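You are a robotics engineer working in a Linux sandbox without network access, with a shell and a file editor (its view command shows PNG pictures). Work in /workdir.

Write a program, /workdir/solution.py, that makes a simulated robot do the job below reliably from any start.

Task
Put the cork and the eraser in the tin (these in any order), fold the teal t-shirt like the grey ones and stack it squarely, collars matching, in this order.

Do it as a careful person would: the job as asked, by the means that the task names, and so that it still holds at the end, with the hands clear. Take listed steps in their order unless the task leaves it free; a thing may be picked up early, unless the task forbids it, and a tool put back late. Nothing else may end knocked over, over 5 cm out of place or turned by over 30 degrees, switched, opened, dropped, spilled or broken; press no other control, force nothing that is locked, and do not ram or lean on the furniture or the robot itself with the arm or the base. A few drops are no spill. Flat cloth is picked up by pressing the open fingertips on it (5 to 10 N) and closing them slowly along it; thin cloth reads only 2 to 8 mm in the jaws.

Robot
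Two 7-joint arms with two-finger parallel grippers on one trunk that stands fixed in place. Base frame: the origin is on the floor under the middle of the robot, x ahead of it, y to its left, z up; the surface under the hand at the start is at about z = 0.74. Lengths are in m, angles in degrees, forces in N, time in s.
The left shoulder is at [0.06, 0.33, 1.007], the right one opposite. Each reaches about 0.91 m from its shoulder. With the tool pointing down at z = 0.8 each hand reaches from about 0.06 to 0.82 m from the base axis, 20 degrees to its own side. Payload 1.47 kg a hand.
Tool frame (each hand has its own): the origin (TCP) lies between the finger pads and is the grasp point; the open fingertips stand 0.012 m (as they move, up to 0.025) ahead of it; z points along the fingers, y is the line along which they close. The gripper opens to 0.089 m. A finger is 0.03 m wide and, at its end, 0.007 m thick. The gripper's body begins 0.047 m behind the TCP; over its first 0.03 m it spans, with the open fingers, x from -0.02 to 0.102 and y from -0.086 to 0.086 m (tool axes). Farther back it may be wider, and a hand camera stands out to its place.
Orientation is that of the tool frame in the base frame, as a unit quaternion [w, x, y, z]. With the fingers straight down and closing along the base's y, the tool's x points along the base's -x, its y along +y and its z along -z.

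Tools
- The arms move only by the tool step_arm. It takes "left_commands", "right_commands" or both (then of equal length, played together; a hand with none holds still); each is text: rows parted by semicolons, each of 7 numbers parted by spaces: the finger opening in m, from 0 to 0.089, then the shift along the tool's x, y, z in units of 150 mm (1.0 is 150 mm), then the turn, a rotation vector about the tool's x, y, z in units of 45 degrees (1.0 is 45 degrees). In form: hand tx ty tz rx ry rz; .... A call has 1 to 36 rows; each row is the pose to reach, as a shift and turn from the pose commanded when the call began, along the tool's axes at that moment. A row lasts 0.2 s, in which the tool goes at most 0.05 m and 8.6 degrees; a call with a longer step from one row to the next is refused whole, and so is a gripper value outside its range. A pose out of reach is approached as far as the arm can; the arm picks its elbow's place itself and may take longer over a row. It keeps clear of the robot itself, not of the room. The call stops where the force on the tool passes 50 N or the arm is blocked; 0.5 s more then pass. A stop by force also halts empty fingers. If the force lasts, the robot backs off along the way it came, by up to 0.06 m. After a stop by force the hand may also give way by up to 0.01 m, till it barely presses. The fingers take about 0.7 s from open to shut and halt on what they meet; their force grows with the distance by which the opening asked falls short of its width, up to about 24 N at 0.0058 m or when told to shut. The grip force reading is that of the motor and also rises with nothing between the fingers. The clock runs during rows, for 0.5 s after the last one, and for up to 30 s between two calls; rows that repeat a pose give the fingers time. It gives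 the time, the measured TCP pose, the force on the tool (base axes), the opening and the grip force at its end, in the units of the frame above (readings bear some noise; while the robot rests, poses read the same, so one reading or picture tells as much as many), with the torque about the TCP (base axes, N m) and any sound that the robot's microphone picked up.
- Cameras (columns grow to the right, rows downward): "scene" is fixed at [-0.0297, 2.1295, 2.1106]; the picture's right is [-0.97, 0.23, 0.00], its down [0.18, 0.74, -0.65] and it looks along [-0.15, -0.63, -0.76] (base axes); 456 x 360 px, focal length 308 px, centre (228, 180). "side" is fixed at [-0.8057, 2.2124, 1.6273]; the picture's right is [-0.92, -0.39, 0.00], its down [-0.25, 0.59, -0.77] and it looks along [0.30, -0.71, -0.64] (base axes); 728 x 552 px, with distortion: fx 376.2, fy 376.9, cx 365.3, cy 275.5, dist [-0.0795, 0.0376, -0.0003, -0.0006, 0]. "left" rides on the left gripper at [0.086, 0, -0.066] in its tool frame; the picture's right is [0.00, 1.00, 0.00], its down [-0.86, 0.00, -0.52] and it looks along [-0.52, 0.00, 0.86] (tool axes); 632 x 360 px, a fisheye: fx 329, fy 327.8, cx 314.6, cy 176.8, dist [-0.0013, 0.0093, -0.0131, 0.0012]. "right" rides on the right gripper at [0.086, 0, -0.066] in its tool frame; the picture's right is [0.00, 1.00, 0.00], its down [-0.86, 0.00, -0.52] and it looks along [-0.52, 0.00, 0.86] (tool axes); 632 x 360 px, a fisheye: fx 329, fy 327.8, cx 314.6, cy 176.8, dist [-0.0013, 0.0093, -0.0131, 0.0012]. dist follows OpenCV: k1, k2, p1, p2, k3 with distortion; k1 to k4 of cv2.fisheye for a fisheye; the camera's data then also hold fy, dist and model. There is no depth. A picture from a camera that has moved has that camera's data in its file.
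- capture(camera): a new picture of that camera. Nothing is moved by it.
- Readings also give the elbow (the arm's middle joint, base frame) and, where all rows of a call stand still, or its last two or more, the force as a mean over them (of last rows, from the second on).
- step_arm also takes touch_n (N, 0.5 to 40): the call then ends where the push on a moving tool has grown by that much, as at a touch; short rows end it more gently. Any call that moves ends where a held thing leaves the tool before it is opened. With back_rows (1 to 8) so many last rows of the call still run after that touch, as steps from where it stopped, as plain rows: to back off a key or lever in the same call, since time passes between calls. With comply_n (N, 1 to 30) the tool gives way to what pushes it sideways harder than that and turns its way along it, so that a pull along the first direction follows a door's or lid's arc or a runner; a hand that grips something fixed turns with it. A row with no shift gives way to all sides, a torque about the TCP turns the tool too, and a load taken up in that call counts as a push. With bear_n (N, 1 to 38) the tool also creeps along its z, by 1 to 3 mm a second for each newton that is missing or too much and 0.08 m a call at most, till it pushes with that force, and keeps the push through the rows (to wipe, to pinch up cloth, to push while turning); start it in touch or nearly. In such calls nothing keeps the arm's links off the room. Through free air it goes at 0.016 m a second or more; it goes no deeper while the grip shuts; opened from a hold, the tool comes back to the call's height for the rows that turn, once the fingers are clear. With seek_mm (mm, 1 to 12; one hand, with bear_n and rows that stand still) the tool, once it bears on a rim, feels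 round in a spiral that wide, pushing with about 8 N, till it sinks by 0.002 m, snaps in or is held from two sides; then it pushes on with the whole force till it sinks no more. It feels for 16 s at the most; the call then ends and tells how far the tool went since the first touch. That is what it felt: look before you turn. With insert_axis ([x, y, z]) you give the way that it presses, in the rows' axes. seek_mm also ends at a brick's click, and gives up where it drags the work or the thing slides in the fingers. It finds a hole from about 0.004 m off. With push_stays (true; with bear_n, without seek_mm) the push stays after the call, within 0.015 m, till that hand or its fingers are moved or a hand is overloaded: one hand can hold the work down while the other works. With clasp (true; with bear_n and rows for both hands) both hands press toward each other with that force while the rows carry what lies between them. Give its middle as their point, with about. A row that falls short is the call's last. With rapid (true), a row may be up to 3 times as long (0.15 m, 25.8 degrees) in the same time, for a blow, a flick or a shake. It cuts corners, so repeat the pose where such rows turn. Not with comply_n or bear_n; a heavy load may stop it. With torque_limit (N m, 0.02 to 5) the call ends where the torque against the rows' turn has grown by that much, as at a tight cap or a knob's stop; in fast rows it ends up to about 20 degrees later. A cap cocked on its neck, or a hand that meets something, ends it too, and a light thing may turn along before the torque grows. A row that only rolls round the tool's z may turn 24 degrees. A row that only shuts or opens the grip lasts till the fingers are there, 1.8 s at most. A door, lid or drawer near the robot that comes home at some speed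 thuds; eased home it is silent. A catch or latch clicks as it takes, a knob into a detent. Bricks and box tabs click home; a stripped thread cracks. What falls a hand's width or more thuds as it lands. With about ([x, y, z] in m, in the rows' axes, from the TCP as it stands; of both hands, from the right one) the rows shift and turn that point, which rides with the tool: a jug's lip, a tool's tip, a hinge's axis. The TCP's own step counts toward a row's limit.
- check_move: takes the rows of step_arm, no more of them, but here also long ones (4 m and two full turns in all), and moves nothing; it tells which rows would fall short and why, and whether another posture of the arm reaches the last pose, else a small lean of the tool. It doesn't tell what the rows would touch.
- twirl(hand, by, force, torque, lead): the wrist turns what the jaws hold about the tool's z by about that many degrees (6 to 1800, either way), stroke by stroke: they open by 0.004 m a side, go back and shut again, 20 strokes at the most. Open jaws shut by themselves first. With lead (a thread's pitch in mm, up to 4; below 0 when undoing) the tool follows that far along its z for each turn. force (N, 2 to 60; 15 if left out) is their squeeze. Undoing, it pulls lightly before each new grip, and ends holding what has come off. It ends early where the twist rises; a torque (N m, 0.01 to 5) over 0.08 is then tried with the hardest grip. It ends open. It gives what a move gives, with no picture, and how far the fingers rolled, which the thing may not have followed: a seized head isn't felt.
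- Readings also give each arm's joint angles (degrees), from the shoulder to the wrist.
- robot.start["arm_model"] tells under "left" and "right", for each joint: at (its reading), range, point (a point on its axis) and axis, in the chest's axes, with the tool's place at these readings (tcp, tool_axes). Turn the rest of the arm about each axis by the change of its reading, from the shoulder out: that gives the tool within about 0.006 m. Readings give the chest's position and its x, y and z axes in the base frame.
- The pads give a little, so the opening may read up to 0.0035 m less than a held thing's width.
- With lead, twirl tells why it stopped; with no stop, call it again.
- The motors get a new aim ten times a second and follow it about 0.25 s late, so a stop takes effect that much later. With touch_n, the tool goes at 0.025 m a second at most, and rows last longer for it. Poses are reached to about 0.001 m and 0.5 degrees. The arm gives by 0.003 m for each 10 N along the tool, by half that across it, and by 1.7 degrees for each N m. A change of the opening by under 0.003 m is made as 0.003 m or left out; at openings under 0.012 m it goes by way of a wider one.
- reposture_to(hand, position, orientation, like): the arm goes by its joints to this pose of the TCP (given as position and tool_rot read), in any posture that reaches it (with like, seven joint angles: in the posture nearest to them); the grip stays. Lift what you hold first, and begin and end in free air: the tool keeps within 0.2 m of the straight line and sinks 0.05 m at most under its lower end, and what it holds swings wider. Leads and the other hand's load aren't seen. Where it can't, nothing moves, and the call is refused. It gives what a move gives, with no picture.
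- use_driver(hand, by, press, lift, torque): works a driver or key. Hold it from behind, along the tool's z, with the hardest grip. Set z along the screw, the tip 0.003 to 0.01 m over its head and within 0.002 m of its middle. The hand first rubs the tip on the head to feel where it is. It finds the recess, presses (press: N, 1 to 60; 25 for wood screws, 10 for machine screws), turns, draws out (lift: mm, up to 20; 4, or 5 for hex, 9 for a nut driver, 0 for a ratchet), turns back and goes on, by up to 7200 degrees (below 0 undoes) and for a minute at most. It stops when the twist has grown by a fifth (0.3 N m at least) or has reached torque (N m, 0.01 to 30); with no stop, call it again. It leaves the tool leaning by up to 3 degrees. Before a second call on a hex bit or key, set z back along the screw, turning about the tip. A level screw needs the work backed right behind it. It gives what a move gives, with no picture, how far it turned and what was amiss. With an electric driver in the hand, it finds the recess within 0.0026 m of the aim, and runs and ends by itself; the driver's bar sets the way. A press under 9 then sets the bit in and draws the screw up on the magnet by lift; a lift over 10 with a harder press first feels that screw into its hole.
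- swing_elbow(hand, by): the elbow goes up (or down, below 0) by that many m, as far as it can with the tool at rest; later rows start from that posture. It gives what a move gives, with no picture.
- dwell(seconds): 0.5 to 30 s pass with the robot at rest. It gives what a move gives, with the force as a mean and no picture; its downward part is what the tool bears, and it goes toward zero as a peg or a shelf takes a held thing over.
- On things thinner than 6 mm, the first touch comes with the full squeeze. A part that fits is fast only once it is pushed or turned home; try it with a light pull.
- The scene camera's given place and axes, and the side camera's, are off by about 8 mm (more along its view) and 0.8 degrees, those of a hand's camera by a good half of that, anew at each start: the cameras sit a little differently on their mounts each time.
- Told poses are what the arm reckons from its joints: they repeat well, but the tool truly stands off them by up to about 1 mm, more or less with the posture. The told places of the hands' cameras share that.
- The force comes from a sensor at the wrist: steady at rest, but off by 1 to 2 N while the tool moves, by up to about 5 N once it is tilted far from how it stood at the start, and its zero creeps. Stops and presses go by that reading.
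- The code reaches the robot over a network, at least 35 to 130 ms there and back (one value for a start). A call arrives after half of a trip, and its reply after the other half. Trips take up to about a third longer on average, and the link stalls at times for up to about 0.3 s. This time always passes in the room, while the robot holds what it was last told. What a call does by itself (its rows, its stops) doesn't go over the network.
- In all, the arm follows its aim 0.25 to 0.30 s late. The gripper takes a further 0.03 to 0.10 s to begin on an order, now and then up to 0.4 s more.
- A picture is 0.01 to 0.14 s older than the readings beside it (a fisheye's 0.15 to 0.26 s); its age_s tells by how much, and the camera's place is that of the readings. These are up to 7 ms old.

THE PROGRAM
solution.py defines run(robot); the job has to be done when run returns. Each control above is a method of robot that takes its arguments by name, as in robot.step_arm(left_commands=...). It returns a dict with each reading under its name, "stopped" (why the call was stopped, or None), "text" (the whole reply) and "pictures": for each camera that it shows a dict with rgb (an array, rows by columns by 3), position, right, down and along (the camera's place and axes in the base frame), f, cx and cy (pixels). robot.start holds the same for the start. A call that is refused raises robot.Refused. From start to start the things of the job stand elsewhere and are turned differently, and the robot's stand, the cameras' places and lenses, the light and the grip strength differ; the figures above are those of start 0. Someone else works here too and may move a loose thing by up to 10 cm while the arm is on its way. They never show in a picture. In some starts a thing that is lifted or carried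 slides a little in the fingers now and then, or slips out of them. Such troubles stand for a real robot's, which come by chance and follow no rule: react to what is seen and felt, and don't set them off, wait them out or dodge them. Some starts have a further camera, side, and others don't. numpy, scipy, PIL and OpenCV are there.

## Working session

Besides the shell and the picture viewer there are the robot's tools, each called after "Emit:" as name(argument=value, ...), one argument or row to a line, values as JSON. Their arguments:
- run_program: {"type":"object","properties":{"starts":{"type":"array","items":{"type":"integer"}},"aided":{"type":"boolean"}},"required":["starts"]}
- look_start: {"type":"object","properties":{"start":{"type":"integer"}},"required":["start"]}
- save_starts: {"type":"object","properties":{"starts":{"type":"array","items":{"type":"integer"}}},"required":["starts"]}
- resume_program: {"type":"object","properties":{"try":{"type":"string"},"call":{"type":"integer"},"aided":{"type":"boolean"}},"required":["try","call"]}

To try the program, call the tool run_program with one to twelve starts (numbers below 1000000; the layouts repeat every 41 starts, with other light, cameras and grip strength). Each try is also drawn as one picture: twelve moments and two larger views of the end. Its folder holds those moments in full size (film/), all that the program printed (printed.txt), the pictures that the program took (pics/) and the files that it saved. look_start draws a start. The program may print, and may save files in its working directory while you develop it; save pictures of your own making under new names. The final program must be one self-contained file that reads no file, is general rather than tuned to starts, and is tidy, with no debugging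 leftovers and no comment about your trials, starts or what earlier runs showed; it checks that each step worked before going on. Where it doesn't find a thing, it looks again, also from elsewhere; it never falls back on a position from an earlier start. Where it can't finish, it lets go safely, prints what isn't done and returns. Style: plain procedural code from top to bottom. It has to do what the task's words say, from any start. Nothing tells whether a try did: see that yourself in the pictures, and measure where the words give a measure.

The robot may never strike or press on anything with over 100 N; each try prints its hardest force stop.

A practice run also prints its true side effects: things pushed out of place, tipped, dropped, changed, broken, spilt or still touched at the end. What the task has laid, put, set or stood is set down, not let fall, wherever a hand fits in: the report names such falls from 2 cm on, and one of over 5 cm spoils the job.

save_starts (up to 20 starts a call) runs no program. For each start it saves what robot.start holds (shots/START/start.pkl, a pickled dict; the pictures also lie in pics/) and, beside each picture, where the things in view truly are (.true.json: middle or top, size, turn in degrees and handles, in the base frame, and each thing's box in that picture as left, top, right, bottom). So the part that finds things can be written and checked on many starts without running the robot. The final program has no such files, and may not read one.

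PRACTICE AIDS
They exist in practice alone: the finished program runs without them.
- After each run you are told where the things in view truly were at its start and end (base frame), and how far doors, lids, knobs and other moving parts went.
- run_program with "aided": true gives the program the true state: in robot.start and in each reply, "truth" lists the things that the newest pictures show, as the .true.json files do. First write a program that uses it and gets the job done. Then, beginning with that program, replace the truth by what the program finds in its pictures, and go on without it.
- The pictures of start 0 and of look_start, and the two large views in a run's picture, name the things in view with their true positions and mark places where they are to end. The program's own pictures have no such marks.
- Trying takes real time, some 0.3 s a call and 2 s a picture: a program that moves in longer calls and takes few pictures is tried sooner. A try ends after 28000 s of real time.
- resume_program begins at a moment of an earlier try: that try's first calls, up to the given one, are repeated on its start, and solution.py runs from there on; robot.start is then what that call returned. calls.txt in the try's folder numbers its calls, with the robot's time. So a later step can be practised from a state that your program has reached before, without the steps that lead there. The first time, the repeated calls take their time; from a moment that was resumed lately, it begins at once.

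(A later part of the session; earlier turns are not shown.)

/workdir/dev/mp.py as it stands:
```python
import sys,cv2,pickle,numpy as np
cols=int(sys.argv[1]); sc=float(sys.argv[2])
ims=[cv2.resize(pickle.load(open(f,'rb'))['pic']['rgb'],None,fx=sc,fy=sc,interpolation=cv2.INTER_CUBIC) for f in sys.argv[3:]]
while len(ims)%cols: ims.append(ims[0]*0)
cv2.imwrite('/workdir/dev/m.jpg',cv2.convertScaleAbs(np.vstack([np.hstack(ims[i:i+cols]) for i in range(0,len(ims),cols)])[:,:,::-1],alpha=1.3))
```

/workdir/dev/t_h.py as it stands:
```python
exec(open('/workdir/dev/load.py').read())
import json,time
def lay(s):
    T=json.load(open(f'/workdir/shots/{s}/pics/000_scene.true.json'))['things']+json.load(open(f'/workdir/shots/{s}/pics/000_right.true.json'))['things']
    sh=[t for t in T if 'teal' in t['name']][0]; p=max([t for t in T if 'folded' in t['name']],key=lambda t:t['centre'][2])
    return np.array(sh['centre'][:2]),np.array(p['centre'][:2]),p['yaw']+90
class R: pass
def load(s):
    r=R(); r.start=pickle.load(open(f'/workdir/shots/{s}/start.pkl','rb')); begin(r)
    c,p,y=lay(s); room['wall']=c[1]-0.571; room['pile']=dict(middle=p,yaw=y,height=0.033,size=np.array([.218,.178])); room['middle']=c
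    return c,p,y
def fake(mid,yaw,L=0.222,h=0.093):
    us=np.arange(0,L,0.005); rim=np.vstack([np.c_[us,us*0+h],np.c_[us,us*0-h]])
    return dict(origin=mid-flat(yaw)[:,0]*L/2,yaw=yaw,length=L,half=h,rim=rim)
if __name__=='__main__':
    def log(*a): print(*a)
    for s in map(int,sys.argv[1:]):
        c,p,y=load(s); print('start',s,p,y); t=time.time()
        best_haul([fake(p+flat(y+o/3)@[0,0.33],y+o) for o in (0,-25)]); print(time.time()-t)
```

Emit:
run_program(
  starts=[454268,634547,853529,260019,894086,457971,140591,414149,671344,498493,367623,646220],
)

```text
start 454268: the program ran to its end; ended at 317 s after 169 calls; force stops 0; side effects: none; picture: runs/063_start454268/film.png
truly, at the start (base frame, m): cork middle [0.381, -0.227, 0.757], turned 117.0 degrees; tin top [0.696, -0.39, 0.744], turned -73.0 degrees; eraser middle [0.511, 0.335, 0.748], turned 121.0 degrees; teal t-shirt middle [0.521, 0.02, 0.742], its own corners (two of the hem, then the upper outer ends) [[0.29, -0.147, 0.742], [0.29, 0.186, 0.742], [0.636, 0.272, 0.743], [0.636, -0.232, 0.743]], the middle of its top edge [0.724, 0.02, 0.742], 100% lying open; folded grey t-shirt middle [0.444, -0.425, 0.771], turned -87.0 degrees; folded grey t-shirt middle [0.455, -0.42, 0.75], turned -90.0 degrees; palette middle [0.393, 0.383, 0.749], turned -90.0 degrees; tin middle [0.696, -0.39, 0.75], turned -73.0 degrees; thimble cup middle [0.32, 0.381, 0.753], turned -90.0 degrees; model cradle middle [0.486, 0.41, 0.747], turned -90.0 degrees; wooden painting handle middle [0.398, 0.453, 0.768], turned -90.0 degrees; thimble cup middle [0.32, 0.443, 0.753], turned -90.0 degrees; coal store middle [0.582, 0.44, 0.774], turned -90.0 degrees
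truly, at the end (base frame, m): cork middle [0.715, -0.419, 0.761], turned 94.0 degrees; tin top [0.697, -0.39, 0.744], turned -73.0 degrees; eraser middle [0.69, -0.352, 0.752], turned 89.0 degrees; teal t-shirt middle [0.439, -0.425, 0.793], its own corners (two of the hem, then the upper outer ends) [[0.535, -0.387, 0.792], [0.538, -0.447, 0.793], [0.452, -0.366, 0.8], [0.459, -0.367, 0.799]], the middle of its top edge [0.544, -0.413, 0.788], 27% lying open; folded grey t-shirt middle [0.444, -0.425, 0.771], turned -87.0 degrees; drip tray middle [0.315, 0.579, 0.746], turned -90.0 degrees; purple brush middle [0.374, 0.566, 0.756], turned 1.0 degrees; folded grey t-shirt middle [0.455, -0.42, 0.75], turned -90.0 degrees; red round brush middle [0.332, 0.772, 0.756], turned 1.0 degrees; thimble cup middle [0.32, 0.443, 0.753], turned -90.0 degrees; red round brush middle [0.374, 0.772, 0.756], turned 1.0 degrees; wooden painting handle middle [0.398, 0.453, 0.768], turned -90.0 degrees; thimble cup middle [0.32, 0.381, 0.753], turned -90.0 degrees; palette middle [0.393, 0.383, 0.749], turned -90.0 degrees; stubby brown paint pot middle [0.435, 0.877, 0.775], turned -90.0 degrees

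start 634547: the program ran to its end; ended at 303 s after 162 calls; force stops 0; side effects: none; picture: runs/063_start634547/film.png
truly, at the start (base frame, m): cork middle [0.317, -0.17, 0.757], turned -17.0 degrees; tin top [0.719, -0.293, 0.744], turned -126.0 degrees; eraser middle [0.437, 0.332, 0.748], turned 85.0 degrees; teal t-shirt middle [0.471, 0.07, 0.742], its own corners (two of the hem, then the upper outer ends) [[0.24, -0.096, 0.742], [0.239, 0.237, 0.742], [0.586, 0.323, 0.743], [0.586, -0.182, 0.743]], the middle of its top edge [0.674, 0.07, 0.742], 100% lying open; folded grey t-shirt middle [0.388, -0.369, 0.771], turned -89.0 degrees; folded grey t-shirt middle [0.398, -0.366, 0.75], turned -92.0 degrees; tin middle [0.719, -0.293, 0.75], turned -126.0 degrees; palette middle [0.343, 0.433, 0.749], turned -90.0 degrees; thimble cup middle [0.27, 0.431, 0.753], turned -90.0 degrees
truly, at the end (base frame, m): cork middle [0.705, -0.315, 0.761], turned -46.0 degrees; tin top [0.719, -0.293, 0.744], turned -126.0 degrees; eraser middle [0.743, -0.261, 0.752], turned 6.0 degrees; teal t-shirt middle [0.382, -0.371, 0.794], its own corners (two of the hem, then the upper outer ends) [[0.491, -0.331, 0.792], [0.477, -0.397, 0.79], [0.408, -0.326, 0.804], [0.384, -0.353, 0.786]], the middle of its top edge [0.483, -0.368, 0.789], 27% lying open; folded grey t-shirt middle [0.388, -0.369, 0.771], turned -89.0 degrees; folded grey t-shirt middle [0.398, -0.366, 0.75], turned -92.0 degrees; purple brush middle [0.324, 0.616, 0.756], turned 1.0 degrees; drip tray middle [0.265, 0.629, 0.746], turned -90.0 degrees; wooden painting handle middle [0.348, 0.503, 0.768], turned -90.0 degrees; thimble cup middle [0.27, 0.493, 0.753],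 turned -90.0 degrees; thimble cup middle [0.27, 0.431, 0.753], turned -90.0 degrees; red round brush middle [0.282, 0.822, 0.756], turned 1.0 degrees; palette middle [0.343, 0.433, 0.749], turned -90.0 degrees; red round brush middle [0.324, 0.822, 0.756], turned 1.0 degrees; model cradle middle [0.436, 0.46, 0.747], turned -90.0 degrees; coal store middle [0.532, 0.49, 0.774], turned -90.0 degrees

start 853529: the program ran to its end; ended at 314 s after 166 calls; force stops 0; side effects: none; picture: runs/063_start853529/film.png
truly, at the start (base frame, m): cork middle [0.345, -0.155, 0.757], turned 8.0 degrees; tin top [0.743, -0.331, 0.744], turned -113.0 degrees; eraser middle [0.369, 0.288, 0.748], turned -103.0 degrees; teal t-shirt middle [0.521, 0.07, 0.742], its own corners (two of the hem, then the upper outer ends) [[0.29, -0.096, 0.742], [0.289, 0.237, 0.742], [0.636, 0.323, 0.743], [0.636, -0.182, 0.743]], the middle of its top edge [0.724, 0.07, 0.742], 100% lying open; folded grey t-shirt middle [0.48, -0.334, 0.771], turned -94.0 degrees; folded grey t-shirt middle [0.49, -0.334, 0.75], turned -96.0 degrees; tin middle [0.743, -0.331, 0.75], turned -113.0 degrees
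truly, at the end (base frame, m): cork middle [0.736, -0.359, 0.761], turned -41.0 degrees; tin top [0.743, -0.331, 0.744], turned -113.0 degrees; eraser middle [0.756, -0.294, 0.752], turned -177.0 degrees; teal t-shirt middle [0.472, -0.332, 0.794], its own corners (two of the hem, then the upper outer ends) [[0.567, -0.314, 0.793], [0.565, -0.371, 0.796], [0.503, -0.298, 0.8], [0.487, -0.277, 0.809]], the middle of its top edge [0.581, -0.351, 0.786], 28% lying open; folded grey t-shirt middle [0.48, -0.334, 0.771], turned -94.0 degrees; folded grey t-shirt middle [0.49, -0.334, 0.75], turned -96.0 degrees; drip tray middle [0.315, 0.629, 0.746], turned -90.0 degrees; purple brush middle [0.374, 0.616, 0.756], turned 1.0 degrees; thimble cup middle [0.32, 0.493, 0.753], turned -90.0 degrees; wooden painting handle middle [0.398, 0.503, 0.768], turned -90.0 degrees; thimble cup middle [0.32, 0.431, 0.753], turned -90.0 degrees; red round brush middle [0.332, 0.822, 0.756], turned 1.0 degrees; red round brush middle [0.374, 0.822, 0.756], turned 1.0 degrees; palette middle [0.393, 0.433, 0.749], turned -90.0 degrees; model cradle middle [0.486, 0.46, 0.747], turned -90.0 degrees

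start 260019: the program ran to its end; ended at 312 s after 167 calls; force stops 0; side effects: none; picture: runs/063_start260019/film.png
truly, at the start (base frame, m): cork middle [0.359, -0.199, 0.757], turned -80.0 degrees; tin top [0.779, -0.291, 0.744], turned -87.0 degrees; eraser middle [0.372, 0.331, 0.748], turned -95.0 degrees; teal t-shirt middle [0.521, 0.07, 0.742], its own corners (two of the hem, then the upper outer ends) [[0.29, -0.096, 0.742], [0.289, 0.237, 0.742], [0.636, 0.323, 0.743], [0.636, -0.182, 0.743]], the middle of its top edge [0.724, 0.07, 0.742], 100% lying open; folded grey t-shirt middle [0.45, -0.368, 0.771], turned -89.0 degrees; folded grey t-shirt middle [0.46, -0.363, 0.75], turned -91.0 degrees; palette middle [0.393, 0.433, 0.749], turned -90.0 degrees; thimble cup middle [0.32, 0.431, 0.753], turned -90.0 degrees; model cradle middle [0.486, 0.46, 0.747], turned -90.0 degrees
truly, at the end (base frame, m): cork middle [0.779, -0.323, 0.761], turned -103.0 degrees; tin top [0.779, -0.291, 0.744], turned -87.0 degrees; eraser middle [0.78, -0.253, 0.752], turned -174.0 degrees; teal t-shirt middle [0.446, -0.367, 0.793], its own corners (two of the hem, then the upper outer ends) [[0.544, -0.338, 0.792], [0.538, -0.394, 0.79], [0.469, -0.313, 0.799], [0.463, -0.306, 0.806]], the middle of its top edge [0.552, -0.366, 0.789], 28% lying open; folded grey t-shirt middle [0.45, -0.368, 0.771], turned -89.0 degrees; folded grey t-shirt middle [0.46, -0.363, 0.75], turned -91.0 degrees; drip tray middle [0.315, 0.629, 0.746], turned -90.0 degrees; purple brush middle [0.374, 0.616, 0.756], turned 1.0 degrees; thimble cup middle [0.32, 0.493, 0.753], turned -90.0 degrees; wooden painting handle middle [0.398, 0.503, 0.768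], turned -90.0 degrees; thimble cup middle [0.32, 0.431, 0.753], turned -90.0 degrees; red round brush middle [0.332, 0.822, 0.756], turned 1.0 degrees; red round brush middle [0.374, 0.822, 0.756], turned 1.0 degrees; palette middle [0.393, 0.433, 0.749], turned -90.0 degrees; model cradle middle [0.486, 0.46, 0.747], turned -90.0 degrees

start 894086: the program ran to its end; ended at 309 s after 170 calls; force stops 0; side effects: none; picture: runs/063_start894086/film.png
truly, at the start (base frame, m): cork middle [0.438, -0.228, 0.757], turned 58.0 degrees; tin top [0.717, -0.382, 0.744], turned -69.0 degrees; eraser middle [0.309, 0.265, 0.748], turned 62.0 degrees; teal t-shirt middle [0.521, 0.02, 0.742], its own corners (two of the hem, then the upper outer ends) [[0.29, -0.147, 0.742], [0.29, 0.186, 0.742], [0.636, 0.272, 0.743], [0.636, -0.232, 0.743]], the middle of its top edge [0.724, 0.02, 0.742], 100% lying open; folded grey t-shirt middle [0.435, -0.426, 0.771], turned -89.0 degrees; folded grey t-shirt middle [0.445, -0.421, 0.75], turned -91.0 degrees; palette middle [0.393, 0.383, 0.749], turned -90.0 degrees; thimble cup middle [0.32, 0.381, 0.753], turned -90.0 degrees
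truly, at the end (base frame, m): cork middle [0.734, -0.41, 0.761], turned 36.0 degrees; tin top [0.718, -0.382, 0.744], turned -69.0 degrees; eraser middle [0.706, -0.345, 0.752], turned -1.0 degrees; teal t-shirt middle [0.43, -0.426, 0.794], its own corners (two of the hem, then the upper outer ends) [[0.526, -0.393, 0.792], [0.527, -0.456, 0.79], [0.455, -0.366, 0.805], [0.447, -0.36, 0.803]], the middle of its top edge [0.537, -0.421, 0.789], 27% lying open; folded grey t-shirt middle [0.435, -0.426, 0.771], turned -89.0 degrees; drip tray middle [0.315, 0.579, 0.746], turned -90.0 degrees; purple brush middle [0.374, 0.566, 0.756], turned 1.0 degrees; folded grey t-shirt middle [0.445, -0.421, 0.75], turned -91.0 degrees; red round brush middle [0.332, 0.772, 0.756], turned 1.0 degrees; thimble cup middle [0.32, 0.443, 0.753], turned -90.0 degrees; red round brush middle [0.374, 0.772, 0.756], turned 1.0 degrees; wooden painting handle middle [0.398, 0.453, 0.768], turned -90.0 degrees; thimble cup middle [0.32, 0.381, 0.753], turned -90.0 degrees; palette middle [0.393, 0.383, 0.749], turned -90.0 degrees; stubby brown paint pot middle [0.435, 0.877, 0.775], turned -90.0 degrees

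start 457971: the program ran to its end; ended at 329 s after 167 calls; force stops 0; side effects: none; picture: runs/063_start457971/film.png
truly, at the start (base frame, m): cork middle [0.355, -0.184, 0.757], turned -100.0 degrees; tin top [0.757, -0.277, 0.744], turned -104.0 degrees; eraser middle [0.3, 0.3, 0.748], turned -71.0 degrees; teal t-shirt middle [0.521, 0.07, 0.742], its own corners (two of the hem, then the upper outer ends) [[0.29, -0.096, 0.742], [0.289, 0.237, 0.742], [0.636, 0.323, 0.743], [0.636, -0.182, 0.743]], the middle of its top edge [0.724, 0.07, 0.742], 100% lying open; folded grey t-shirt middle [0.465, -0.333, 0.771], turned -91.0 degrees; folded grey t-shirt middle [0.475, -0.331, 0.75], turned -94.0 degrees; palette middle [0.393, 0.433, 0.749], turned -90.0 degrees; model cradle middle [0.486, 0.46, 0.747], turned -90.0 degrees; thimble cup middle [0.32, 0.431, 0.753], turned -90.0 degrees; coal store middle [0.582, 0.49, 0.774], turned -90.0 degrees; wooden painting handle middle [0.398, 0.503, 0.768], turned -90.0 degrees; tin middle [0.757, -0.277, 0.75], turned -104.0 degrees; thimble cup middle [0.32, 0.493, 0.753], turned -90.0 degrees
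truly, at the end (base frame, m): cork middle [0.75, -0.304, 0.761], turned -124.0 degrees; tin top [0.757, -0.277, 0.744], turned -104.0 degrees; eraser middle [0.764, -0.238, 0.752], turned -173.0 degrees; teal t-shirt middle [0.459, -0.338, 0.792], its own corners (two of the hem, then the upper outer ends) [[0.572, -0.305, 0.793], [0.561, -0.378, 0.791], [0.488, -0.307, 0.791], [0.455, -0.288, 0.806]], the middle of its top edge [0.561, -0.344, 0.788], 30% lying open; folded grey t-shirt middle [0.465, -0.333, 0.771], turned -91.0 degrees; folded grey t-shirt middle [0.475, -0.331, 0.75], turned -94.0 degrees; drip tray middle [0.315, 0.629, 0.746], turned -90.0 degrees; purple brush middle [0.374, 0.616, 0.756], turned 1.0 degrees; thimble cup middle [0.32, 0.493, 0.753], turned -90.0 degrees; wooden painting handle middle [0.398, 0.503, 0.768], turned -90.0 degrees; thimble cup middle [0.32, 0.431, 0.753], turned -90.0 degrees; red round brush middle [0.332, 0.822, 0.756], turned 1.0 degrees; palette middle [0.393, 0.433, 0.749], turned -90.0 degrees; red round brush middle [0.374, 0.822, 0.756], turned 1.0 degrees; model cradle middle [0.486, 0.46, 0.747], turned -90.0 degrees

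start 140591: the program ran to its end; ended at 302 s after 167 calls; force stops 0; side effects: none; picture: runs/063_start140591/film.png
truly, at the start (base frame, m): cork middle [0.505, -0.217, 0.757], turned -6.0 degrees; tin top [0.695, -0.352, 0.744], turned -79.0 degrees; eraser middle [0.407, 0.319, 0.748], turned 170.0 degrees; teal t-shirt middle [0.521, 0.02, 0.742], its own corners (two of the hem, then the upper outer ends) [[0.29, -0.146, 0.742], [0.289, 0.187, 0.742], [0.636, 0.273, 0.743], [0.636, -0.232, 0.743]], the middle of its top edge [0.724, 0.02, 0.742], 100% lying open; folded grey t-shirt middle [0.438, -0.415, 0.771], turned -95.0 degrees; folded grey t-shirt middle [0.448, -0.417, 0.75], turned -98.0 degrees; palette middle [0.393, 0.383, 0.749], turned -90.0 degrees; thimble cup middle [0.32, 0.381, 0.753], turned -90.0 degrees; model cradle middle [0.486, 0.41, 0.747], turned -90.0 degrees; wooden painting handle middle [0.398, 0.453, 0.768], turned -90.0 degrees; tin middle [0.695, -0.352, 0.75], turned -79.0 degrees; coal store middle [0.582, 0.44, 0.774], turned -90.0 degrees; thimble cup middle [0.32, 0.443, 0.753], turned -90.0 degrees
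truly, at the end (base frame, m): cork middle [0.702, -0.385, 0.761], turned -25.0 degrees; tin top [0.695, -0.352, 0.744], turned -79.0 degrees; eraser middle [0.692, -0.315, 0.752], turned 92.0 degrees; teal t-shirt middle [0.428, -0.413, 0.793], its own corners (two of the hem, then the upper outer ends) [[0.523, -0.388, 0.792], [0.52, -0.453, 0.791], [0.467, -0.371, 0.802], [0.455, -0.358, 0.808]], the middle of its top edge [0.538, -0.42, 0.786], 29% lying open; folded grey t-shirt middle [0.438, -0.415, 0.771], turned -95.0 degrees; drip tray middle [0.315, 0.579, 0.746], turned -90.0 degrees; folded grey t-shirt middle [0.448, -0.417, 0.75], turned -98.0 degrees; purple brush middle [0.374, 0.566, 0.756], turned 1.0 degrees; red round brush middle [0.332, 0.772, 0.756], turned 1.0 degrees; thimble cup middle [0.32, 0.443, 0.753], turned -90.0 degrees; red round brush middle [0.374, 0.772, 0.756], turned 1.0 degrees; wooden painting handle middle [0.398, 0.453, 0.768], turned -90.0 degrees; thimble cup middle [0.32, 0.381, 0.753], turned -90.0 degrees; palette middle [0.393, 0.383, 0.749], turned -90.0 degrees; tin middle [0.695, -0.352, 0.75], turned -79.0 degrees; stubby brown paint pot middle [0.435, 0.877, 0.775], turned -90.0 degrees

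start 414149: the program ran to its end; ended at 46 s after 26 calls; force stops 0; side effects: none; picture: runs/063_start414149/film.png
truly, at the start (base frame, m): cork middle [0.326, -0.187, 0.757], turned -97.0 degrees; tin top [0.681, -0.417, 0.744], turned -80.0 degrees; eraser middle [0.426, 0.25, 0.748], turned 134.0 degrees; teal t-shirt middle [0.521, 0.02, 0.742], its own corners (two of the hem, then the upper outer ends) [[0.29, -0.146, 0.742], [0.289, 0.187, 0.742], [0.636, 0.273, 0.743], [0.636, -0.232, 0.743]], the middle of its top edge [0.724, 0.02, 0.742], 100% lying open; folded grey t-shirt middle [0.441, -0.372, 0.771], turned -90.0 degrees; folded grey t-shirt middle [0.451, -0.369, 0.75], turned -93.0 degrees; tin middle [0.681, -0.417, 0.75], turned -80.0 degrees; palette middle [0.393, 0.383, 0.749], turned -90.0 degrees; thimble cup middle [0.32, 0.381, 0.753], turned -90.0 degrees
truly, at the end (base frame, m): cork middle [0.326, -0.187, 0.757], turned -97.0 degrees; tin top [0.681, -0.417, 0.744], turned -80.0 degrees; eraser middle [0.426, 0.25, 0.748], turned 134.0 degrees; teal t-shirt middle [0.521, 0.02, 0.742], its own corners (two of the hem, then the upper outer ends) [[0.29, -0.146, 0.742], [0.289, 0.187, 0.742], [0.636, 0.273, 0.743], [0.636, -0.232, 0.743]], the middle of its top edge [0.724, 0.02, 0.742], 100% lying open; folded grey t-shirt middle [0.441, -0.372, 0.771], turned -90.0 degrees; folded grey t-shirt middle [0.451, -0.369, 0.75], turned -93.0 degrees; drip tray middle [0.315, 0.579, 0.746], turned -90.0 degrees; purple brush middle [0.374, 0.566, 0.756], turned 1.0 degrees; red round brush middle [0.332, 0.772, 0.756], turned 1.0 degrees; thimble cup middle [0.32, 0.443, 0.753], turned -90.0 degrees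; red round brush middle [0.374, 0.772, 0.756], turned 1.0 degrees; wooden painting handle middle [0.398, 0.453, 0.768], turned -90.0 degrees; thimble cup middle [0.32, 0.381, 0.753], turned -90.0 degrees; palette middle [0.393, 0.383, 0.749], turned -90.0 degrees; stubby brown paint pot middle [0.435, 0.877, 0.775], turned -90.0 degrees
Stopped: the cork is not in sight. Not done: put the cork in the tin; put the eraser in the tin; fold the teal t-shirt; stack it on the grey ones.

start 671344: the program ran to its end; ended at 308 s after 165 calls; force stops 0; side effects: none; picture: runs/063_start671344/film.png
truly, at the start (base frame, m): cork middle [0.476, -0.198, 0.757], turned -148.0 degrees; tin top [0.789, -0.315, 0.744], turned -52.0 degrees; eraser middle [0.362, 0.322, 0.748], turned 40.0 degrees; teal t-shirt middle [0.521, 0.07, 0.742], its own corners (two of the hem, then the upper outer ends) [[0.29, -0.097, 0.742], [0.29, 0.236, 0.742], [0.636, 0.322, 0.743], [0.636, -0.182, 0.743]], the middle of its top edge [0.724, 0.07, 0.742], 100% lying open; folded grey t-shirt middle [0.43, -0.354, 0.771], turned -94.0 degrees; folded grey t-shirt middle [0.44, -0.356, 0.75], turned -97.0 degrees; palette middle [0.393, 0.433, 0.749], turned -90.0 degrees; thimble cup middle [0.32, 0.431, 0.753], turned -90.0 degrees; model cradle middle [0.486, 0.46, 0.747], turned -90.0 degrees; wooden painting handle middle [0.398, 0.503, 0.768], turned -90.0 degrees; coal store middle [0.582, 0.49, 0.774], turned -90.0 degrees; thimble cup middle [0.32, 0.493, 0.753], turned -90.0 degrees
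truly, at the end (base frame, m): cork middle [0.815, -0.335, 0.761], turned -168.0 degrees; tin top [0.789, -0.315, 0.744], turned -52.0 degrees; eraser middle [0.767, -0.285, 0.752], turned 4.0 degrees; teal t-shirt middle [0.424, -0.353, 0.794], its own corners (two of the hem, then the upper outer ends) [[0.526, -0.324, 0.792], [0.521, -0.384, 0.79], [0.449, -0.295, 0.801], [0.447, -0.291, 0.799]], the middle of its top edge [0.529, -0.356, 0.79], 27% lying open; folded grey t-shirt middle [0.43, -0.354, 0.771], turned -94.0 degrees; folded grey t-shirt middle [0.44, -0.356, 0.75], turned -97.0 degrees; drip tray middle [0.315, 0.629, 0.746], turned -90.0 degrees; purple brush middle [0.374, 0.616, 0.756], turned 1.0 degrees; thimble cup middle [0.32, 0.493, 0.753], turned -90.0 degrees; wooden painting handle middle [0.398, 0.503, 0.768], turned -90.0 degrees; thimble cup middle [0.32, 0.431, 0.753], turned -90.0 degrees; red round brush middle [0.332, 0.822, 0.756], turned 1.0 degrees; red round brush middle [0.374, 0.822, 0.756], turned 1.0 degrees; palette middle [0.393, 0.433, 0.749], turned -90.0 degrees; model cradle middle [0.486, 0.46, 0.747], turned -90.0 degrees

start 498493: the program ran to its end; ended at 312 s after 168 calls; force stops 0; side effects: none; picture: runs/063_start498493/film.png
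truly, at the start (base frame, m): cork middle [0.438, -0.161, 0.757], turned -109.0 degrees; tin top [0.797, -0.28, 0.744], turned -110.0 degrees; eraser middle [0.433, 0.346, 0.748], turned -50.0 degrees; teal t-shirt middle [0.521, 0.07, 0.742], its own corners (two of the hem, then the upper outer ends) [[0.29, -0.097, 0.742], [0.29, 0.236, 0.742], [0.636, 0.322, 0.743], [0.636, -0.182, 0.743]], the middle of its top edge [0.724, 0.07, 0.742], 100% lying open; folded grey t-shirt middle [0.533, -0.335, 0.771], turned -65.0 degrees; folded grey t-shirt middle [0.54, -0.329, 0.75], turned -67.0 degrees; palette middle [0.393, 0.433, 0.749], turned -90.0 degrees; thimble cup middle [0.32, 0.431, 0.753], turned -90.0 degrees; model cradle middle [0.486, 0.46, 0.747], turned -90.0 degrees; wooden painting handle middle [0.398, 0.503, 0.768], turned -90.0 degrees
truly, at the end (base frame, m): cork middle [0.786, -0.305, 0.761], turned -118.0 degrees; tin top [0.797, -0.28, 0.744], turned -110.0 degrees; eraser middle [0.811, -0.245, 0.752], turned -84.0 degrees; teal t-shirt middle [0.528, -0.336, 0.794], its own corners (two of the hem, then the upper outer ends) [[0.613, -0.283, 0.792], [0.614, -0.329, 0.79], [0.53, -0.286, 0.799], [0.529, -0.273, 0.805]], the middle of its top edge [0.626, -0.296, 0.79], 27% lying open; folded grey t-shirt middle [0.533, -0.335, 0.771], turned -65.0 degrees; folded grey t-shirt middle [0.54, -0.329, 0.75], turned -67.0 degrees; drip tray middle [0.315, 0.629, 0.746], turned -90.0 degrees; purple brush middle [0.374, 0.616, 0.756], turned 1.0 degrees; thimble cup middle [0.32, 0.493, 0.753], turned -90.0 degrees; wooden painting handle middle [0.398, 0.503, 0.768], turned -90.0 degrees; thimble cup middle [0.32, 0.431, 0.753], turned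 -90.0 degrees; red round brush middle [0.332, 0.822, 0.756], turned 1.0 degrees; red round brush middle [0.374, 0.822, 0.756], turned 1.0 degrees; palette middle [0.393, 0.433, 0.749], turned -90.0 degrees; model cradle middle [0.486, 0.46, 0.747], turned -90.0 degrees

start 367623: the program ran to its end; ended at 316 s after 170 calls; force stops 0; side effects: none; picture: runs/063_start367623/film.png
truly, at the start (base frame, m): cork middle [0.369, -0.204, 0.757], turned 112.0 degrees; tin top [0.724, -0.339, 0.744], turned -77.0 degrees; eraser middle [0.496, 0.338, 0.748], turned 33.0 degrees; teal t-shirt middle [0.571, 0.07, 0.742], its own corners (two of the hem, then the upper outer ends) [[0.34, -0.096, 0.742], [0.339, 0.237, 0.742], [0.686, 0.323, 0.743], [0.686, -0.182, 0.743]], the middle of its top edge [0.774, 0.07, 0.742], 100% lying open; folded grey t-shirt middle [0.5, -0.367, 0.771], turned -89.0 degrees; folded grey t-shirt middle [0.51, -0.363, 0.75], turned -91.0 degrees; palette middle [0.443, 0.433, 0.749], turned -90.0 degrees; thimble cup middle [0.37, 0.431, 0.753], turned -90.0 degrees; model cradle middle [0.536, 0.46, 0.747], turned -90.0 degrees; wooden painting handle middle [0.448, 0.503, 0.768], turned -90.0 degrees; thimble cup middle [0.37, 0.493, 0.753], turned -90.0 degrees; tin middle [0.724, -0.339, 0.75], turned -77.0 degrees
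truly, at the end (base frame, m): cork middle [0.738, -0.369, 0.761], turned 88.0 degrees; tin top [0.724, -0.339, 0.744], turned -77.0 degrees; eraser middle [0.717, -0.301, 0.752], turned 2.0 degrees; teal t-shirt middle [0.491, -0.369, 0.795], its own corners (two of the hem, then the upper outer ends) [[0.592, -0.327, 0.789], [0.586, -0.4, 0.79], [0.528, -0.324, 0.806], [0.518, -0.318, 0.803]], the middle of its top edge [0.598, -0.37, 0.786], 27% lying open; folded grey t-shirt middle [0.5, -0.368, 0.771], turned -89.0 degrees; folded grey t-shirt middle [0.51, -0.363, 0.75], turned -91.0 degrees; drip tray middle [0.365, 0.629, 0.746], turned -90.0 degrees; purple brush middle [0.424, 0.616, 0.756], turned 1.0 degrees; thimble cup middle [0.37, 0.493, 0.753], turned -90.0 degrees; wooden painting handle middle [0.448, 0.503, 0.768], turned -90.0 degrees; thimble cup middle [0.37, 0.431, 0.753], turned -90.0 degrees; red round brush middle [0.382, 0.822, 0.756], turned 1.0 degrees; red round brush middle [0.424, 0.822, 0.756], turned 1.0 degrees; palette middle [0.443, 0.433, 0.749], turned -90.0 degrees

start 646220: the program ran to its end; ended at 301 s after 160 calls; force stops 0; side effects: none; picture: runs/063_start646220/film.png
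truly, at the start (base frame, m): cork middle [0.479, -0.307, 0.757], turned -143.0 degrees; tin top [0.665, -0.447, 0.744], turned -74.0 degrees; eraser middle [0.447, 0.236, 0.748], turned -69.0 degrees; teal t-shirt middle [0.471, -0.03, 0.742], its own corners (two of the hem, then the upper outer ends) [[0.24, -0.197, 0.742], [0.24, 0.136, 0.742], [0.586, 0.222, 0.743], [0.586, -0.282, 0.743]], the middle of its top edge [0.674, -0.03, 0.742], 100% lying open; folded grey t-shirt middle [0.4, -0.467, 0.771], turned -82.0 degrees; folded grey t-shirt middle [0.411, -0.457, 0.75], turned -84.0 degrees; tin middle [0.665, -0.447, 0.75], turned -74.0 degrees; palette middle [0.343, 0.333, 0.749], turned -90.0 degrees; model cradle middle [0.436, 0.36, 0.747], turned -90.0 degrees; coal store middle [0.532, 0.39, 0.774], turned -90.0 degrees; thimble cup middle [0.27, 0.331, 0.753], turned -90.0 degrees; wooden painting handle middle [0.348, 0.403, 0.768], turned -90.0 degrees
truly, at the end (base frame, m): cork middle [0.676, -0.474, 0.761], turned -159.0 degrees; tin top [0.665, -0.447, 0.744], turned -74.0 degrees; eraser middle [0.658, -0.409, 0.752], turned 172.0 degrees; teal t-shirt middle [0.395, -0.466, 0.794], its own corners (two of the hem, then the upper outer ends) [[0.484, -0.425, 0.792], [0.485, -0.49, 0.79], [0.413, -0.413, 0.798], [0.408, -0.448, 0.803]], the middle of its top edge [0.502, -0.45, 0.785], 28% lying open; purple brush middle [0.324, 0.516, 0.756], turned 1.0 degrees; drip tray middle [0.265, 0.529, 0.746], turned -90.0 degrees; folded grey t-shirt middle [0.4, -0.467, 0.771], turned -82.0 degrees; folded grey t-shirt middle [0.411, -0.457, 0.75], turned -84.0 degrees; wooden painting handle middle [0.348, 0.403, 0.768], turned -90.0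 degrees; stubby brown paint pot middle [0.385, 0.827, 0.775], turned -90.0 degrees; thimble cup middle [0.27, 0.393, 0.753], turned -90.0 degrees; thimble cup middle [0.27, 0.331, 0.753], turned -90.0 degrees; palette middle [0.343, 0.333, 0.749], turned -90.0 degrees
```

```bash
cd /workdir; grep -v "swing\|plan" runs/063_start414149/log.txt | cut -c1-250; python3 dev/mp.py 3 0.8 runs/063_start414149/v0[1-9].pkl; cp dev/m.jpg dev/z.jpg; python3 dev/rep.py 063 | grep -v "swing left"; python3 dev/rect.py sf 063
```

```text
   0.0 calibrated [-0.7777  0.4855  8.6459] [ 0.0233 -0.0554 -0.1772] True
   0.0 calibrated [-4.4696 -2.2673  6.0462] [ 0.0652 -0.0972  0.0569] True
   5.6 picture v01
   9.1 picture v02
  11.3 picture v03
  11.3 calibrated [-5.759  -2.5055  3.7902] [-0.1379  0.4652  0.0064] False
  16.3 picture v04
  17.9 picture v05
  17.9 survey [0.5112 0.0259] -0.5524115912654497 {'middle': array([ 0.4421, -0.371 ]), 'yaw': 0.4858072744941353, 'height': 0.03433514434091787, 'size': array([0.2205, 0.181 ]), 'score': 0.46399846755587604} {'middle': array([ 0.6843, -0.4206]), 'ya
  17.9 == checkpoint survey
  24.3 picture v06
  24.3 tin {'middle': array([ 0.6818, -0.4141]), 'yaw': 100, 'score': 0.9700314}
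  29.2    posture right [ 46.  -4.  -0. 114. -21.  94. 139.] [ 37.  -5.   9. 114. -20.  93. 138.]
  29.2 picture v07
  33.6 picture v08
  35.9 picture v09
  39.4 picture v10
  41.5 picture v11
  43.9 picture v12
  43.9 !! Traceback (most recent call last):
  File "solution.py", line 1379, in run
    view = stow(robot, "cork", "eraser", views, locate_tin(robot))
  File "solution.py", line 936, in stow
    thing = spot(views, name) or search(robot, name, None)
                                 ~~~~~~^^^^^^^^^^^^^^^^^^^
  File "solution.py", line 808, in search
    raise Stuck(f"the {name} is not in sight")
<run_path>.Stuck: the cork is not in sight

063_start140591 hover 2 grips 2 pinches 5 slides 2 | w 332 253 253 177 178 185 185 194 | len 0.2271 OFF  [-0.0019  0.0017] 1.4 top []
063_start260019 hover 2 grips 2 pinches 5 slides 2 | w 331 250 249 180 181 181 181 188 | len 0.2189 OFF  [ 0.0041 -0.0022] -2.3 top []
063_start367623 hover 2 grips 2 pinches 5 slides 2 | w 332 258 260 180 181 176 174 183 | len 0.2242 OFF  [ 0.0002 -0.0003] 0.3 top []
      73.5 swing right 0.23 low 0.121 0.121 0.121 wall 0.019 stray 0.224 2
063_start414149 hover 0 grips 0 pinches 0 slides 0 | w  | len  OFF  top []
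      43.9 !! Traceback (most recent call last):
063_start454268 hover 2 grips 2 pinches 5 slides 2 | w 331 250 251 180 180 179 177 183 | len 0.2165 OFF  [ 0.0028 -0.0024] 0.2 top []
063_start457971 hover 2 grips 2 pinches 5 slides 2 | w 332 255 255 183 183 199 199 207 | len 0.2147 OFF  [ 0.001  -0.0031] 1.4 top []
063_start498493 hover 2 grips 2 pinches 5 slides 2 | w 331 256 257 178 178 178 177 178 | len 0.2189 OFF  [ 0.0027 -0.0023] -3.3 top []
063_start634547 hover 2 grips 2 pinches 5 slides 1 | w 331 331 255 255 180 180 177 187 | len 0.2143 OFF  [ 0.0018 -0.003 ] -0.1 top []
      290.8 swing right 0.08 low 0.122 0.122 0.122 wall 0.018 stray 0.012 2
063_start646220 hover 2 grips 2 pinches 5 slides 1 | w 332 254 253 182 184 181 189 | len 0.2192 OFF  [ 0.0024 -0.0006] -1.8 top []
      2.9 swing right 0.22 low 0.121 0.121 0.121 wall 0.008 stray 0.079 2
      6.2 swing right 0.03 low 0.121 0.121 0.121 wall 0.019 stray 0.020 1
      116.0 swing right 0.02 low 0.121 0.121 0.121 wall 0.103 stray 0.194 2
063_start671344 hover 2 grips 2 pinches 5 slides 2 | w 331 251 253 177 177 174 171 183 | len 0.2220 OFF  [ 0.0038 -0.0002] 0.4 top []
063_start853529 hover 2 grips 2 pinches 5 slides 2 | w 332 253 254 183 183 187 185 193 | len 0.2207 OFF  [ 0.0015 -0.0037] -1.9 top []
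063_start894086 hover 2 grips 2 pinches 5 slides 2 | w 331 249 252 177 176 180 176 190 | len 0.2211 OFF  [ 0.0019 -0.0007] 0.1 top []
      193.7 refused left [-72. -26. 12. 123. 5. 83. -62.] [ 13. 52. 8. 58. 2. 71. 108.]
```

View /workdir/dev/z.jpg

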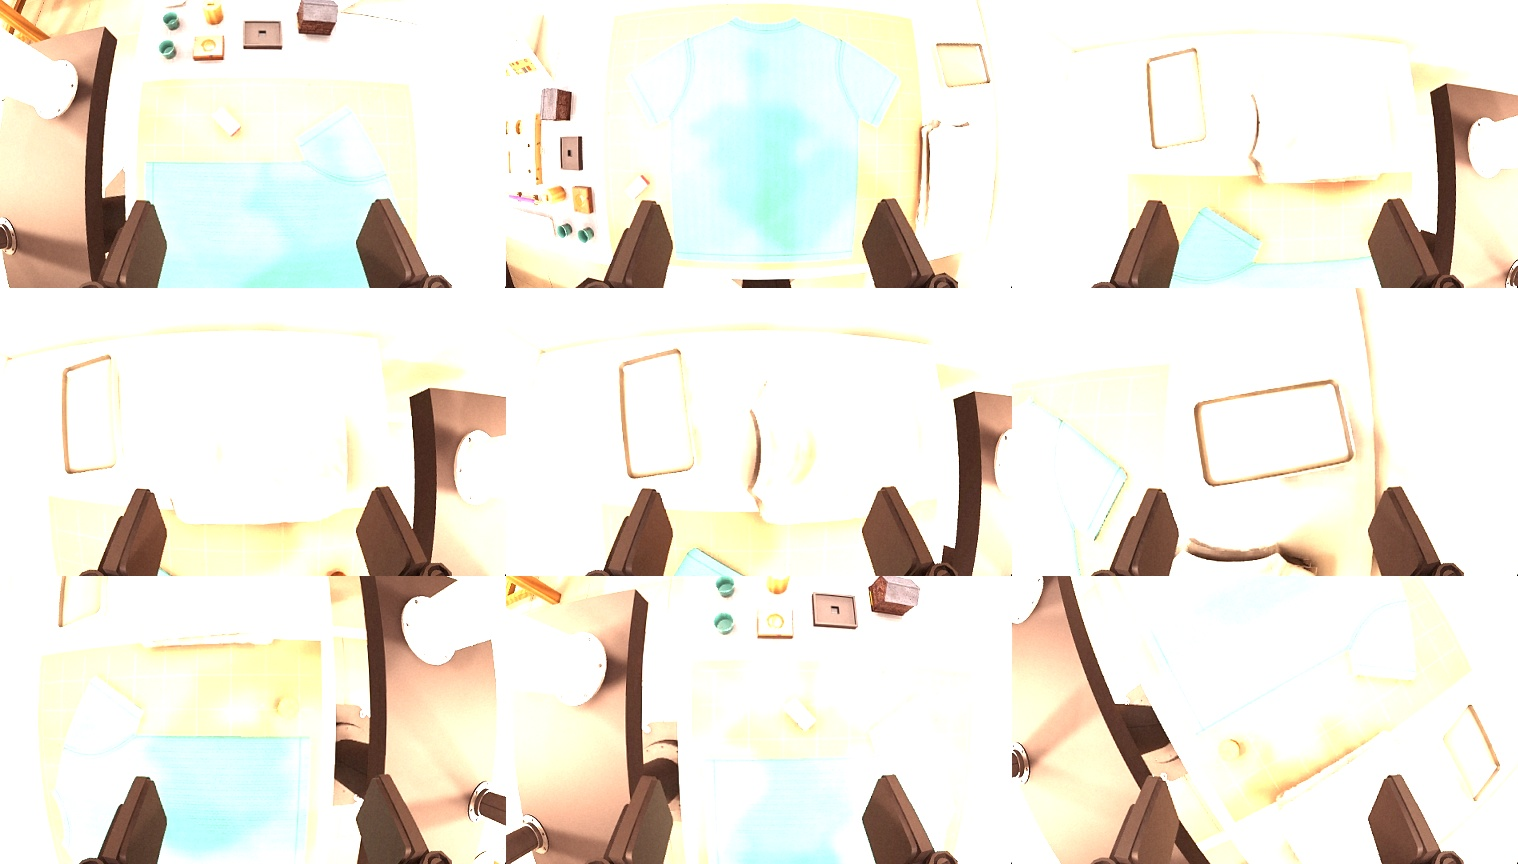

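View /workdir/dev/m.jpg

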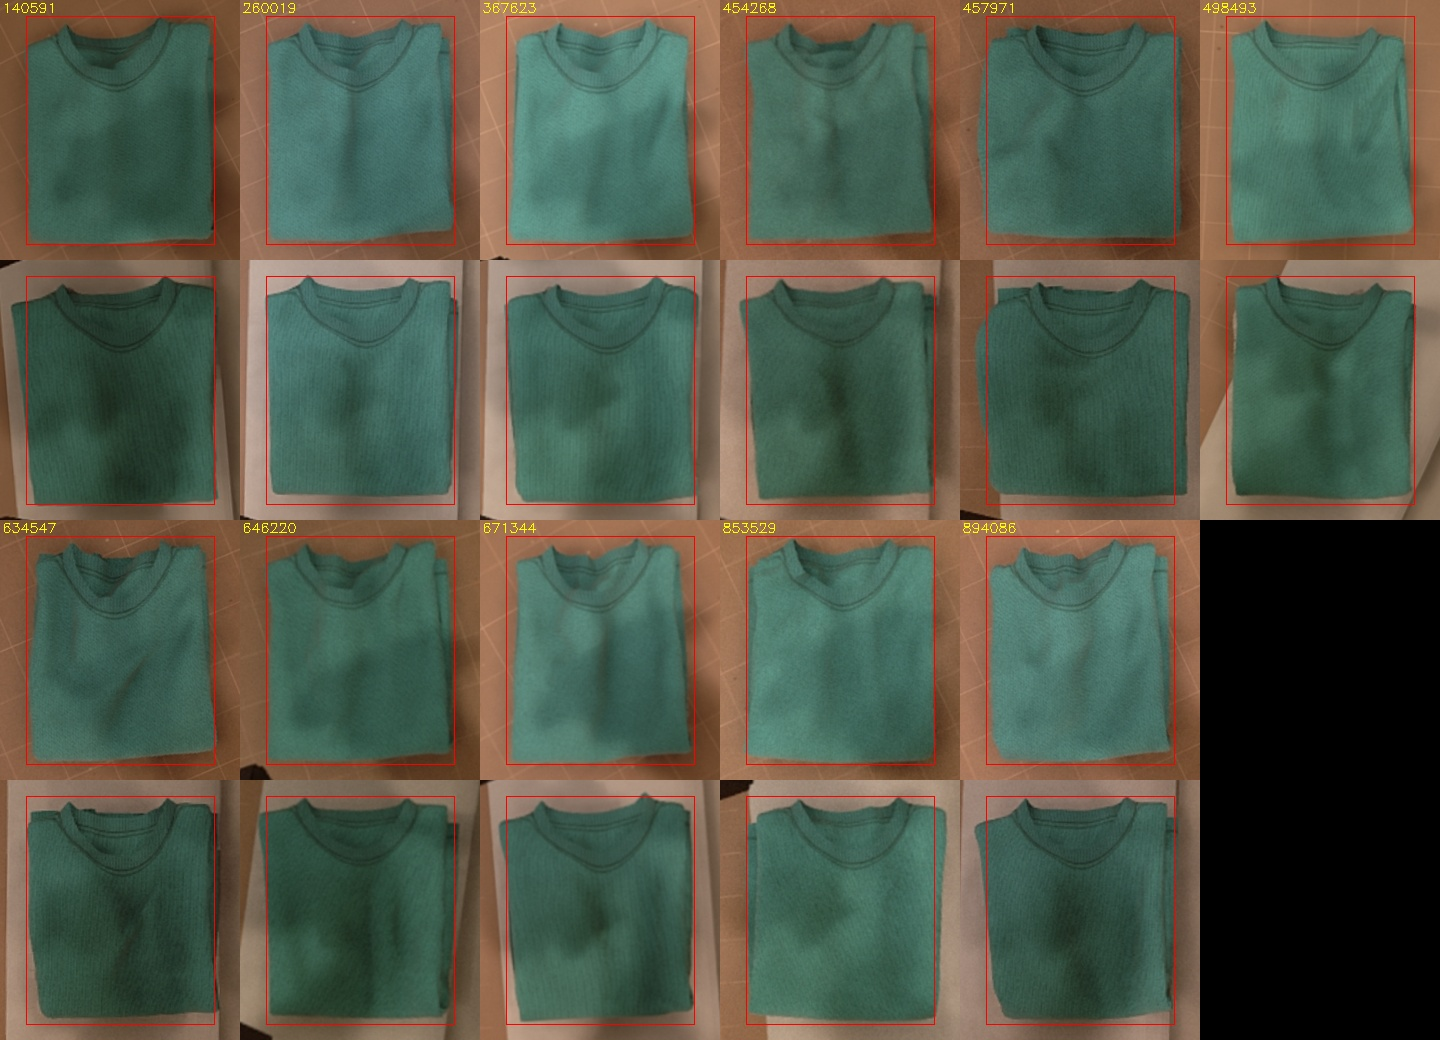

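```bash
cd /workdir; ls runs/063_start414149/pics | tr '\n' ' '; python3 - <<'E'
import glob,cv2,numpy as np,pickle
for f in sorted(glob.glob('runs/063_start414149/pics/*.png')):
    i=cv2.imread(f); print(f.split('/')[-1],np.median(i,axis=(0,1)),'%.2f'%(i.max(2)>=254).mean())
print()
rows=[]
for r in sorted(glob.glob('runs/0[4-6]*')):
    v=sorted(glob.glob(r+'/v*.pkl'))
    if len(v)<10: continue
    m=[np.median(pickle.load(open(x,'rb'))['pic']['rgb'][...,1]) for x in v]
    rows.append((r[5:],int(min(m)),int(np.median(m)),int(max(m))))
print(rows)
E
```

```text
000_left.json 000_left.png 000_right.json 000_right.png 000_scene.json 000_scene.png 000_side.json 000_side.png 004_right.json 004_right.png 006_right.json 006_right.png 009_right.json 009_right.png 011_right.json 011_right.png 014_right.json 014_right.png 017_right.json 017_right.png 019_right.json 019_right.png 022_right.json 022_right.png 024_right.json 024_right.png 027_right.json 027_right.png 029_right.json 029_right.png 031_right.json 031_right.png 000_left.png [109. 124. 130.] 0.02
000_right.png [229. 253. 253.] 0.68
000_scene.png [ 79. 111. 140.] 0.00
000_side.png [ 86. 123. 153.] 0.03
004_right.png [207. 243. 248.] 0.49
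006_right.png [217. 250. 251.] 0.58
009_right.png [233. 254. 254.] 0.69
011_right.png [229. 254. 255.] 0.72
014_right.png [240. 254. 255.] 0.74
017_right.png [241. 254. 254.] 0.74
019_right.png [199. 247. 251.] 0.55
022_right.png [211. 253. 253.] 0.60
024_right.png [212. 253. 252.] 0.62
027_right.png [235. 254. 222.] 0.66
029_right.png [234. 254. 254.] 0.74
031_right.png [236. 253. 253.] 0.66

[('041_start15', 90, 121, 138), ('041_start19', 79, 109, 124), ('041_start20', 75, 106, 125), ('041_start26', 76, 104, 127), ('043_start1035', 73, 99, 112), ('043_start2077', 79, 104, 122), ('043_start3001', 81, 101, 124), ('043_start4102', 80, 104, 118), ('043_start5555', 81, 117, 131), ('043_start60', 77, 118, 134), ('044_start4102', 84, 95, 108), ('047_start1389', 112, 121, 130), ('047_start158', 88, 100, 114), ('047_start1928', 84, 114, 133), ('047_start2939', 73, 105, 138), ('047_start317', 82, 115, 143), ('047_start509', 61, 95, 112), ('047_start853', 82, 91, 114), ('050_start6161', 125, 142, 171), ('050_start6176', 79, 93, 106), ('050_start6180', 79, 100, 119), ('050_start6183', 95, 127, 160), ('050_start6184', 90, 116, 141), ('050_start6186', 94, 118, 131), ('050_start6187', 85, 105, 130), ('050_start6189', 77, 100, 117), ('051_start351405', 80, 105, 126), ('051_start47162', 81, 99, 110), ('051_start489891', 79, 96, 113), ('051_start633761', 87, 115, 141), ('051_start720295', 92, 111, 125), ('051_start845088', 113, 128, 160), ('051_start884179', 91, 119, 140), ('051_start935797', 104, 124, 153), ('052_start2', 83, 109, 123), ('052_start23', 86, 103, 119), ('052_start37', 88, 113, 122), ('052_start7', 93, 109, 122), ('058_start161955', 110, 124, 135), ('058_start192675', 113, 133, 150), ('058_start275090', 101, 121, 132), ('058_start333717', 92, 108, 131), ('058_start457569',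 88, 110, 128), ('058_start466170', 90, 122, 147), ('058_start604671', 95, 114, 135), ('058_start622484', 91, 108, 127), ('058_start748543', 101, 114, 132), ('058_start753195', 69, 93, 110), ('058_start835092', 94, 115, 129), ('058_start959888', 85, 105, 124), ('062_start835092', 98, 107, 127), ('063_start140591', 74, 89, 103), ('063_start260019', 94, 110, 130), ('063_start367623', 111, 122, 142), ('063_start414149', 243, 253, 254), ('063_start454268', 84, 108, 136), ('063_start457971', 77, 92, 109), ('063_start498493', 87, 106, 116), ('063_start634547', 79, 94, 108), ('063_start646220', 82, 94, 110), ('063_start671344', 91, 114, 144), ('063_start853529', 99, 121, 138), ('063_start894086', 94, 107, 121)]
```

Emit:
look_start(
  start=414149,
)

```text
time_s: 0.0
left_position: [0.3837, 0.0798, 1.072]
left_tool_rot: [0.001, -0.001, 1.0, -0.001]
left_force: [0.0, 0.0, 0.0]
left_wrist_torque: [0.0, 0.0, 0.0]
left_gripper_width: 0.0888
left_grasp_force: 0.1
left_joint angles: [46.9, -13.8, -8.0, 114.1, -1.9, 79.5, -140.5]
left_elbow: [0.0521, 0.349, 1.304]
right_position: [0.4193, -0.1967, 1.023]
right_tool_rot: [0.0, 0.0, 1.0, 0.0]
right_force: [0.0, 0.0, 0.0]
right_wrist_torque: [0.0, 0.0, 0.0]
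right_gripper_width: 0.0888
right_grasp_force: 0.1
right_joint angles: [63.0, -23.6, -36.2, 126.0, -14.3, 73.9, -146.8]
right_elbow: [0.0519, -0.4139, 1.293]
chest position: [0.0, -0.0, 1.0069]
chest axes: [[1.0, 0.0004, 0.0], [-0.0004, 1.0, 0.0], [0.0, 0.0, 1.0]]
pictures: runs/064_start414149/pics/000_scene.png, runs/064_start414149/pics/000_right.png, runs/064_start414149/pics/000_left.png, runs/064_start414149/pics/000_side.png
```

```bash
cd /workdir; python3 - <<'E'
import cv2,numpy as np
d='runs/063_start414149/pics/'
a=[cv2.imread(d+'000_%s.png'%n) for n in ('left','right')]
cv2.imwrite('dev/m.jpg',np.hstack(a))
E
cat runs/063_start414149/pics/000_right.json | head -c 700; echo; ls shots | sort -n | tr '\n' ' '; python3 - <<'E'
import glob,cv2,numpy as np
for cam in ('left','right','scene','side'):
    m=[]
    for f in glob.glob('/workdir/shots/*/pics/000_%s.png'%cam)+glob.glob('/workdir/runs/*/pics/000_%s.png'%cam):
        i=cv2.imread(f); m.append((int(np.median(i[...,1])),f.split('/')[-3]))
    m=sorted(set((a,b.split('start')[-1]) for a,b in m)); print(cam,len(m),m[:5],m[-6:])
E
```

```text
{"position": [0.3327, -0.1969, 1.0901], "right": [0.0009, 1.0, -0.0004], "down": [0.8556, -0.0006, 0.5177], "along": [0.5177, -0.0008, -0.8556], "f": 329.0, "cx": 314.6, "cy": 176.8, "fy": 327.8, "dist": [-0.0013, 0.0093, -0.0131, 0.0012], "model": "fisheye", "age_s": 0.167}
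0 1 2 3 4 5 6 7 8 9 10 11 12 13 14 15 16 17 18 19 20 21 22 23 24 25 26 27 28 29 30 31 32 33 34 35 36 37 38 39 40 41 42 43 82 left 100 [(73, '633761'), (90, '36'), (93, '10'), (94, '140591'), (96, '1928')] [(145, '6184'), (153, '11'), (154, '5'), (155, '192675'), (155, '845088'), (188, '367623')]
right 99 [(90, '4'), (96, '753195'), (97, '634547'), (98, '12'), (98, '2077')] [(145, '5'), (149, '161955'), (150, '935797'), (155, '6161'), (155, '6183'), (253, '414149')]
scene 100 [(84, '6180'), (86, '17'), (95, '35'), (96, '82'), (97, '31')] [(141, '161955'), (141, '1928'), (141, '275090'), (142, '13'), (143, '23'), (144, '24')]
side 91 [(85, '6180'), (89, '333717'), (94, '158'), (95, '28'), (96, '41')] [(139, '42'), (140, '13'), (140, '5555'), (141, '8'), (143, '38'), (151, '884179')]
```

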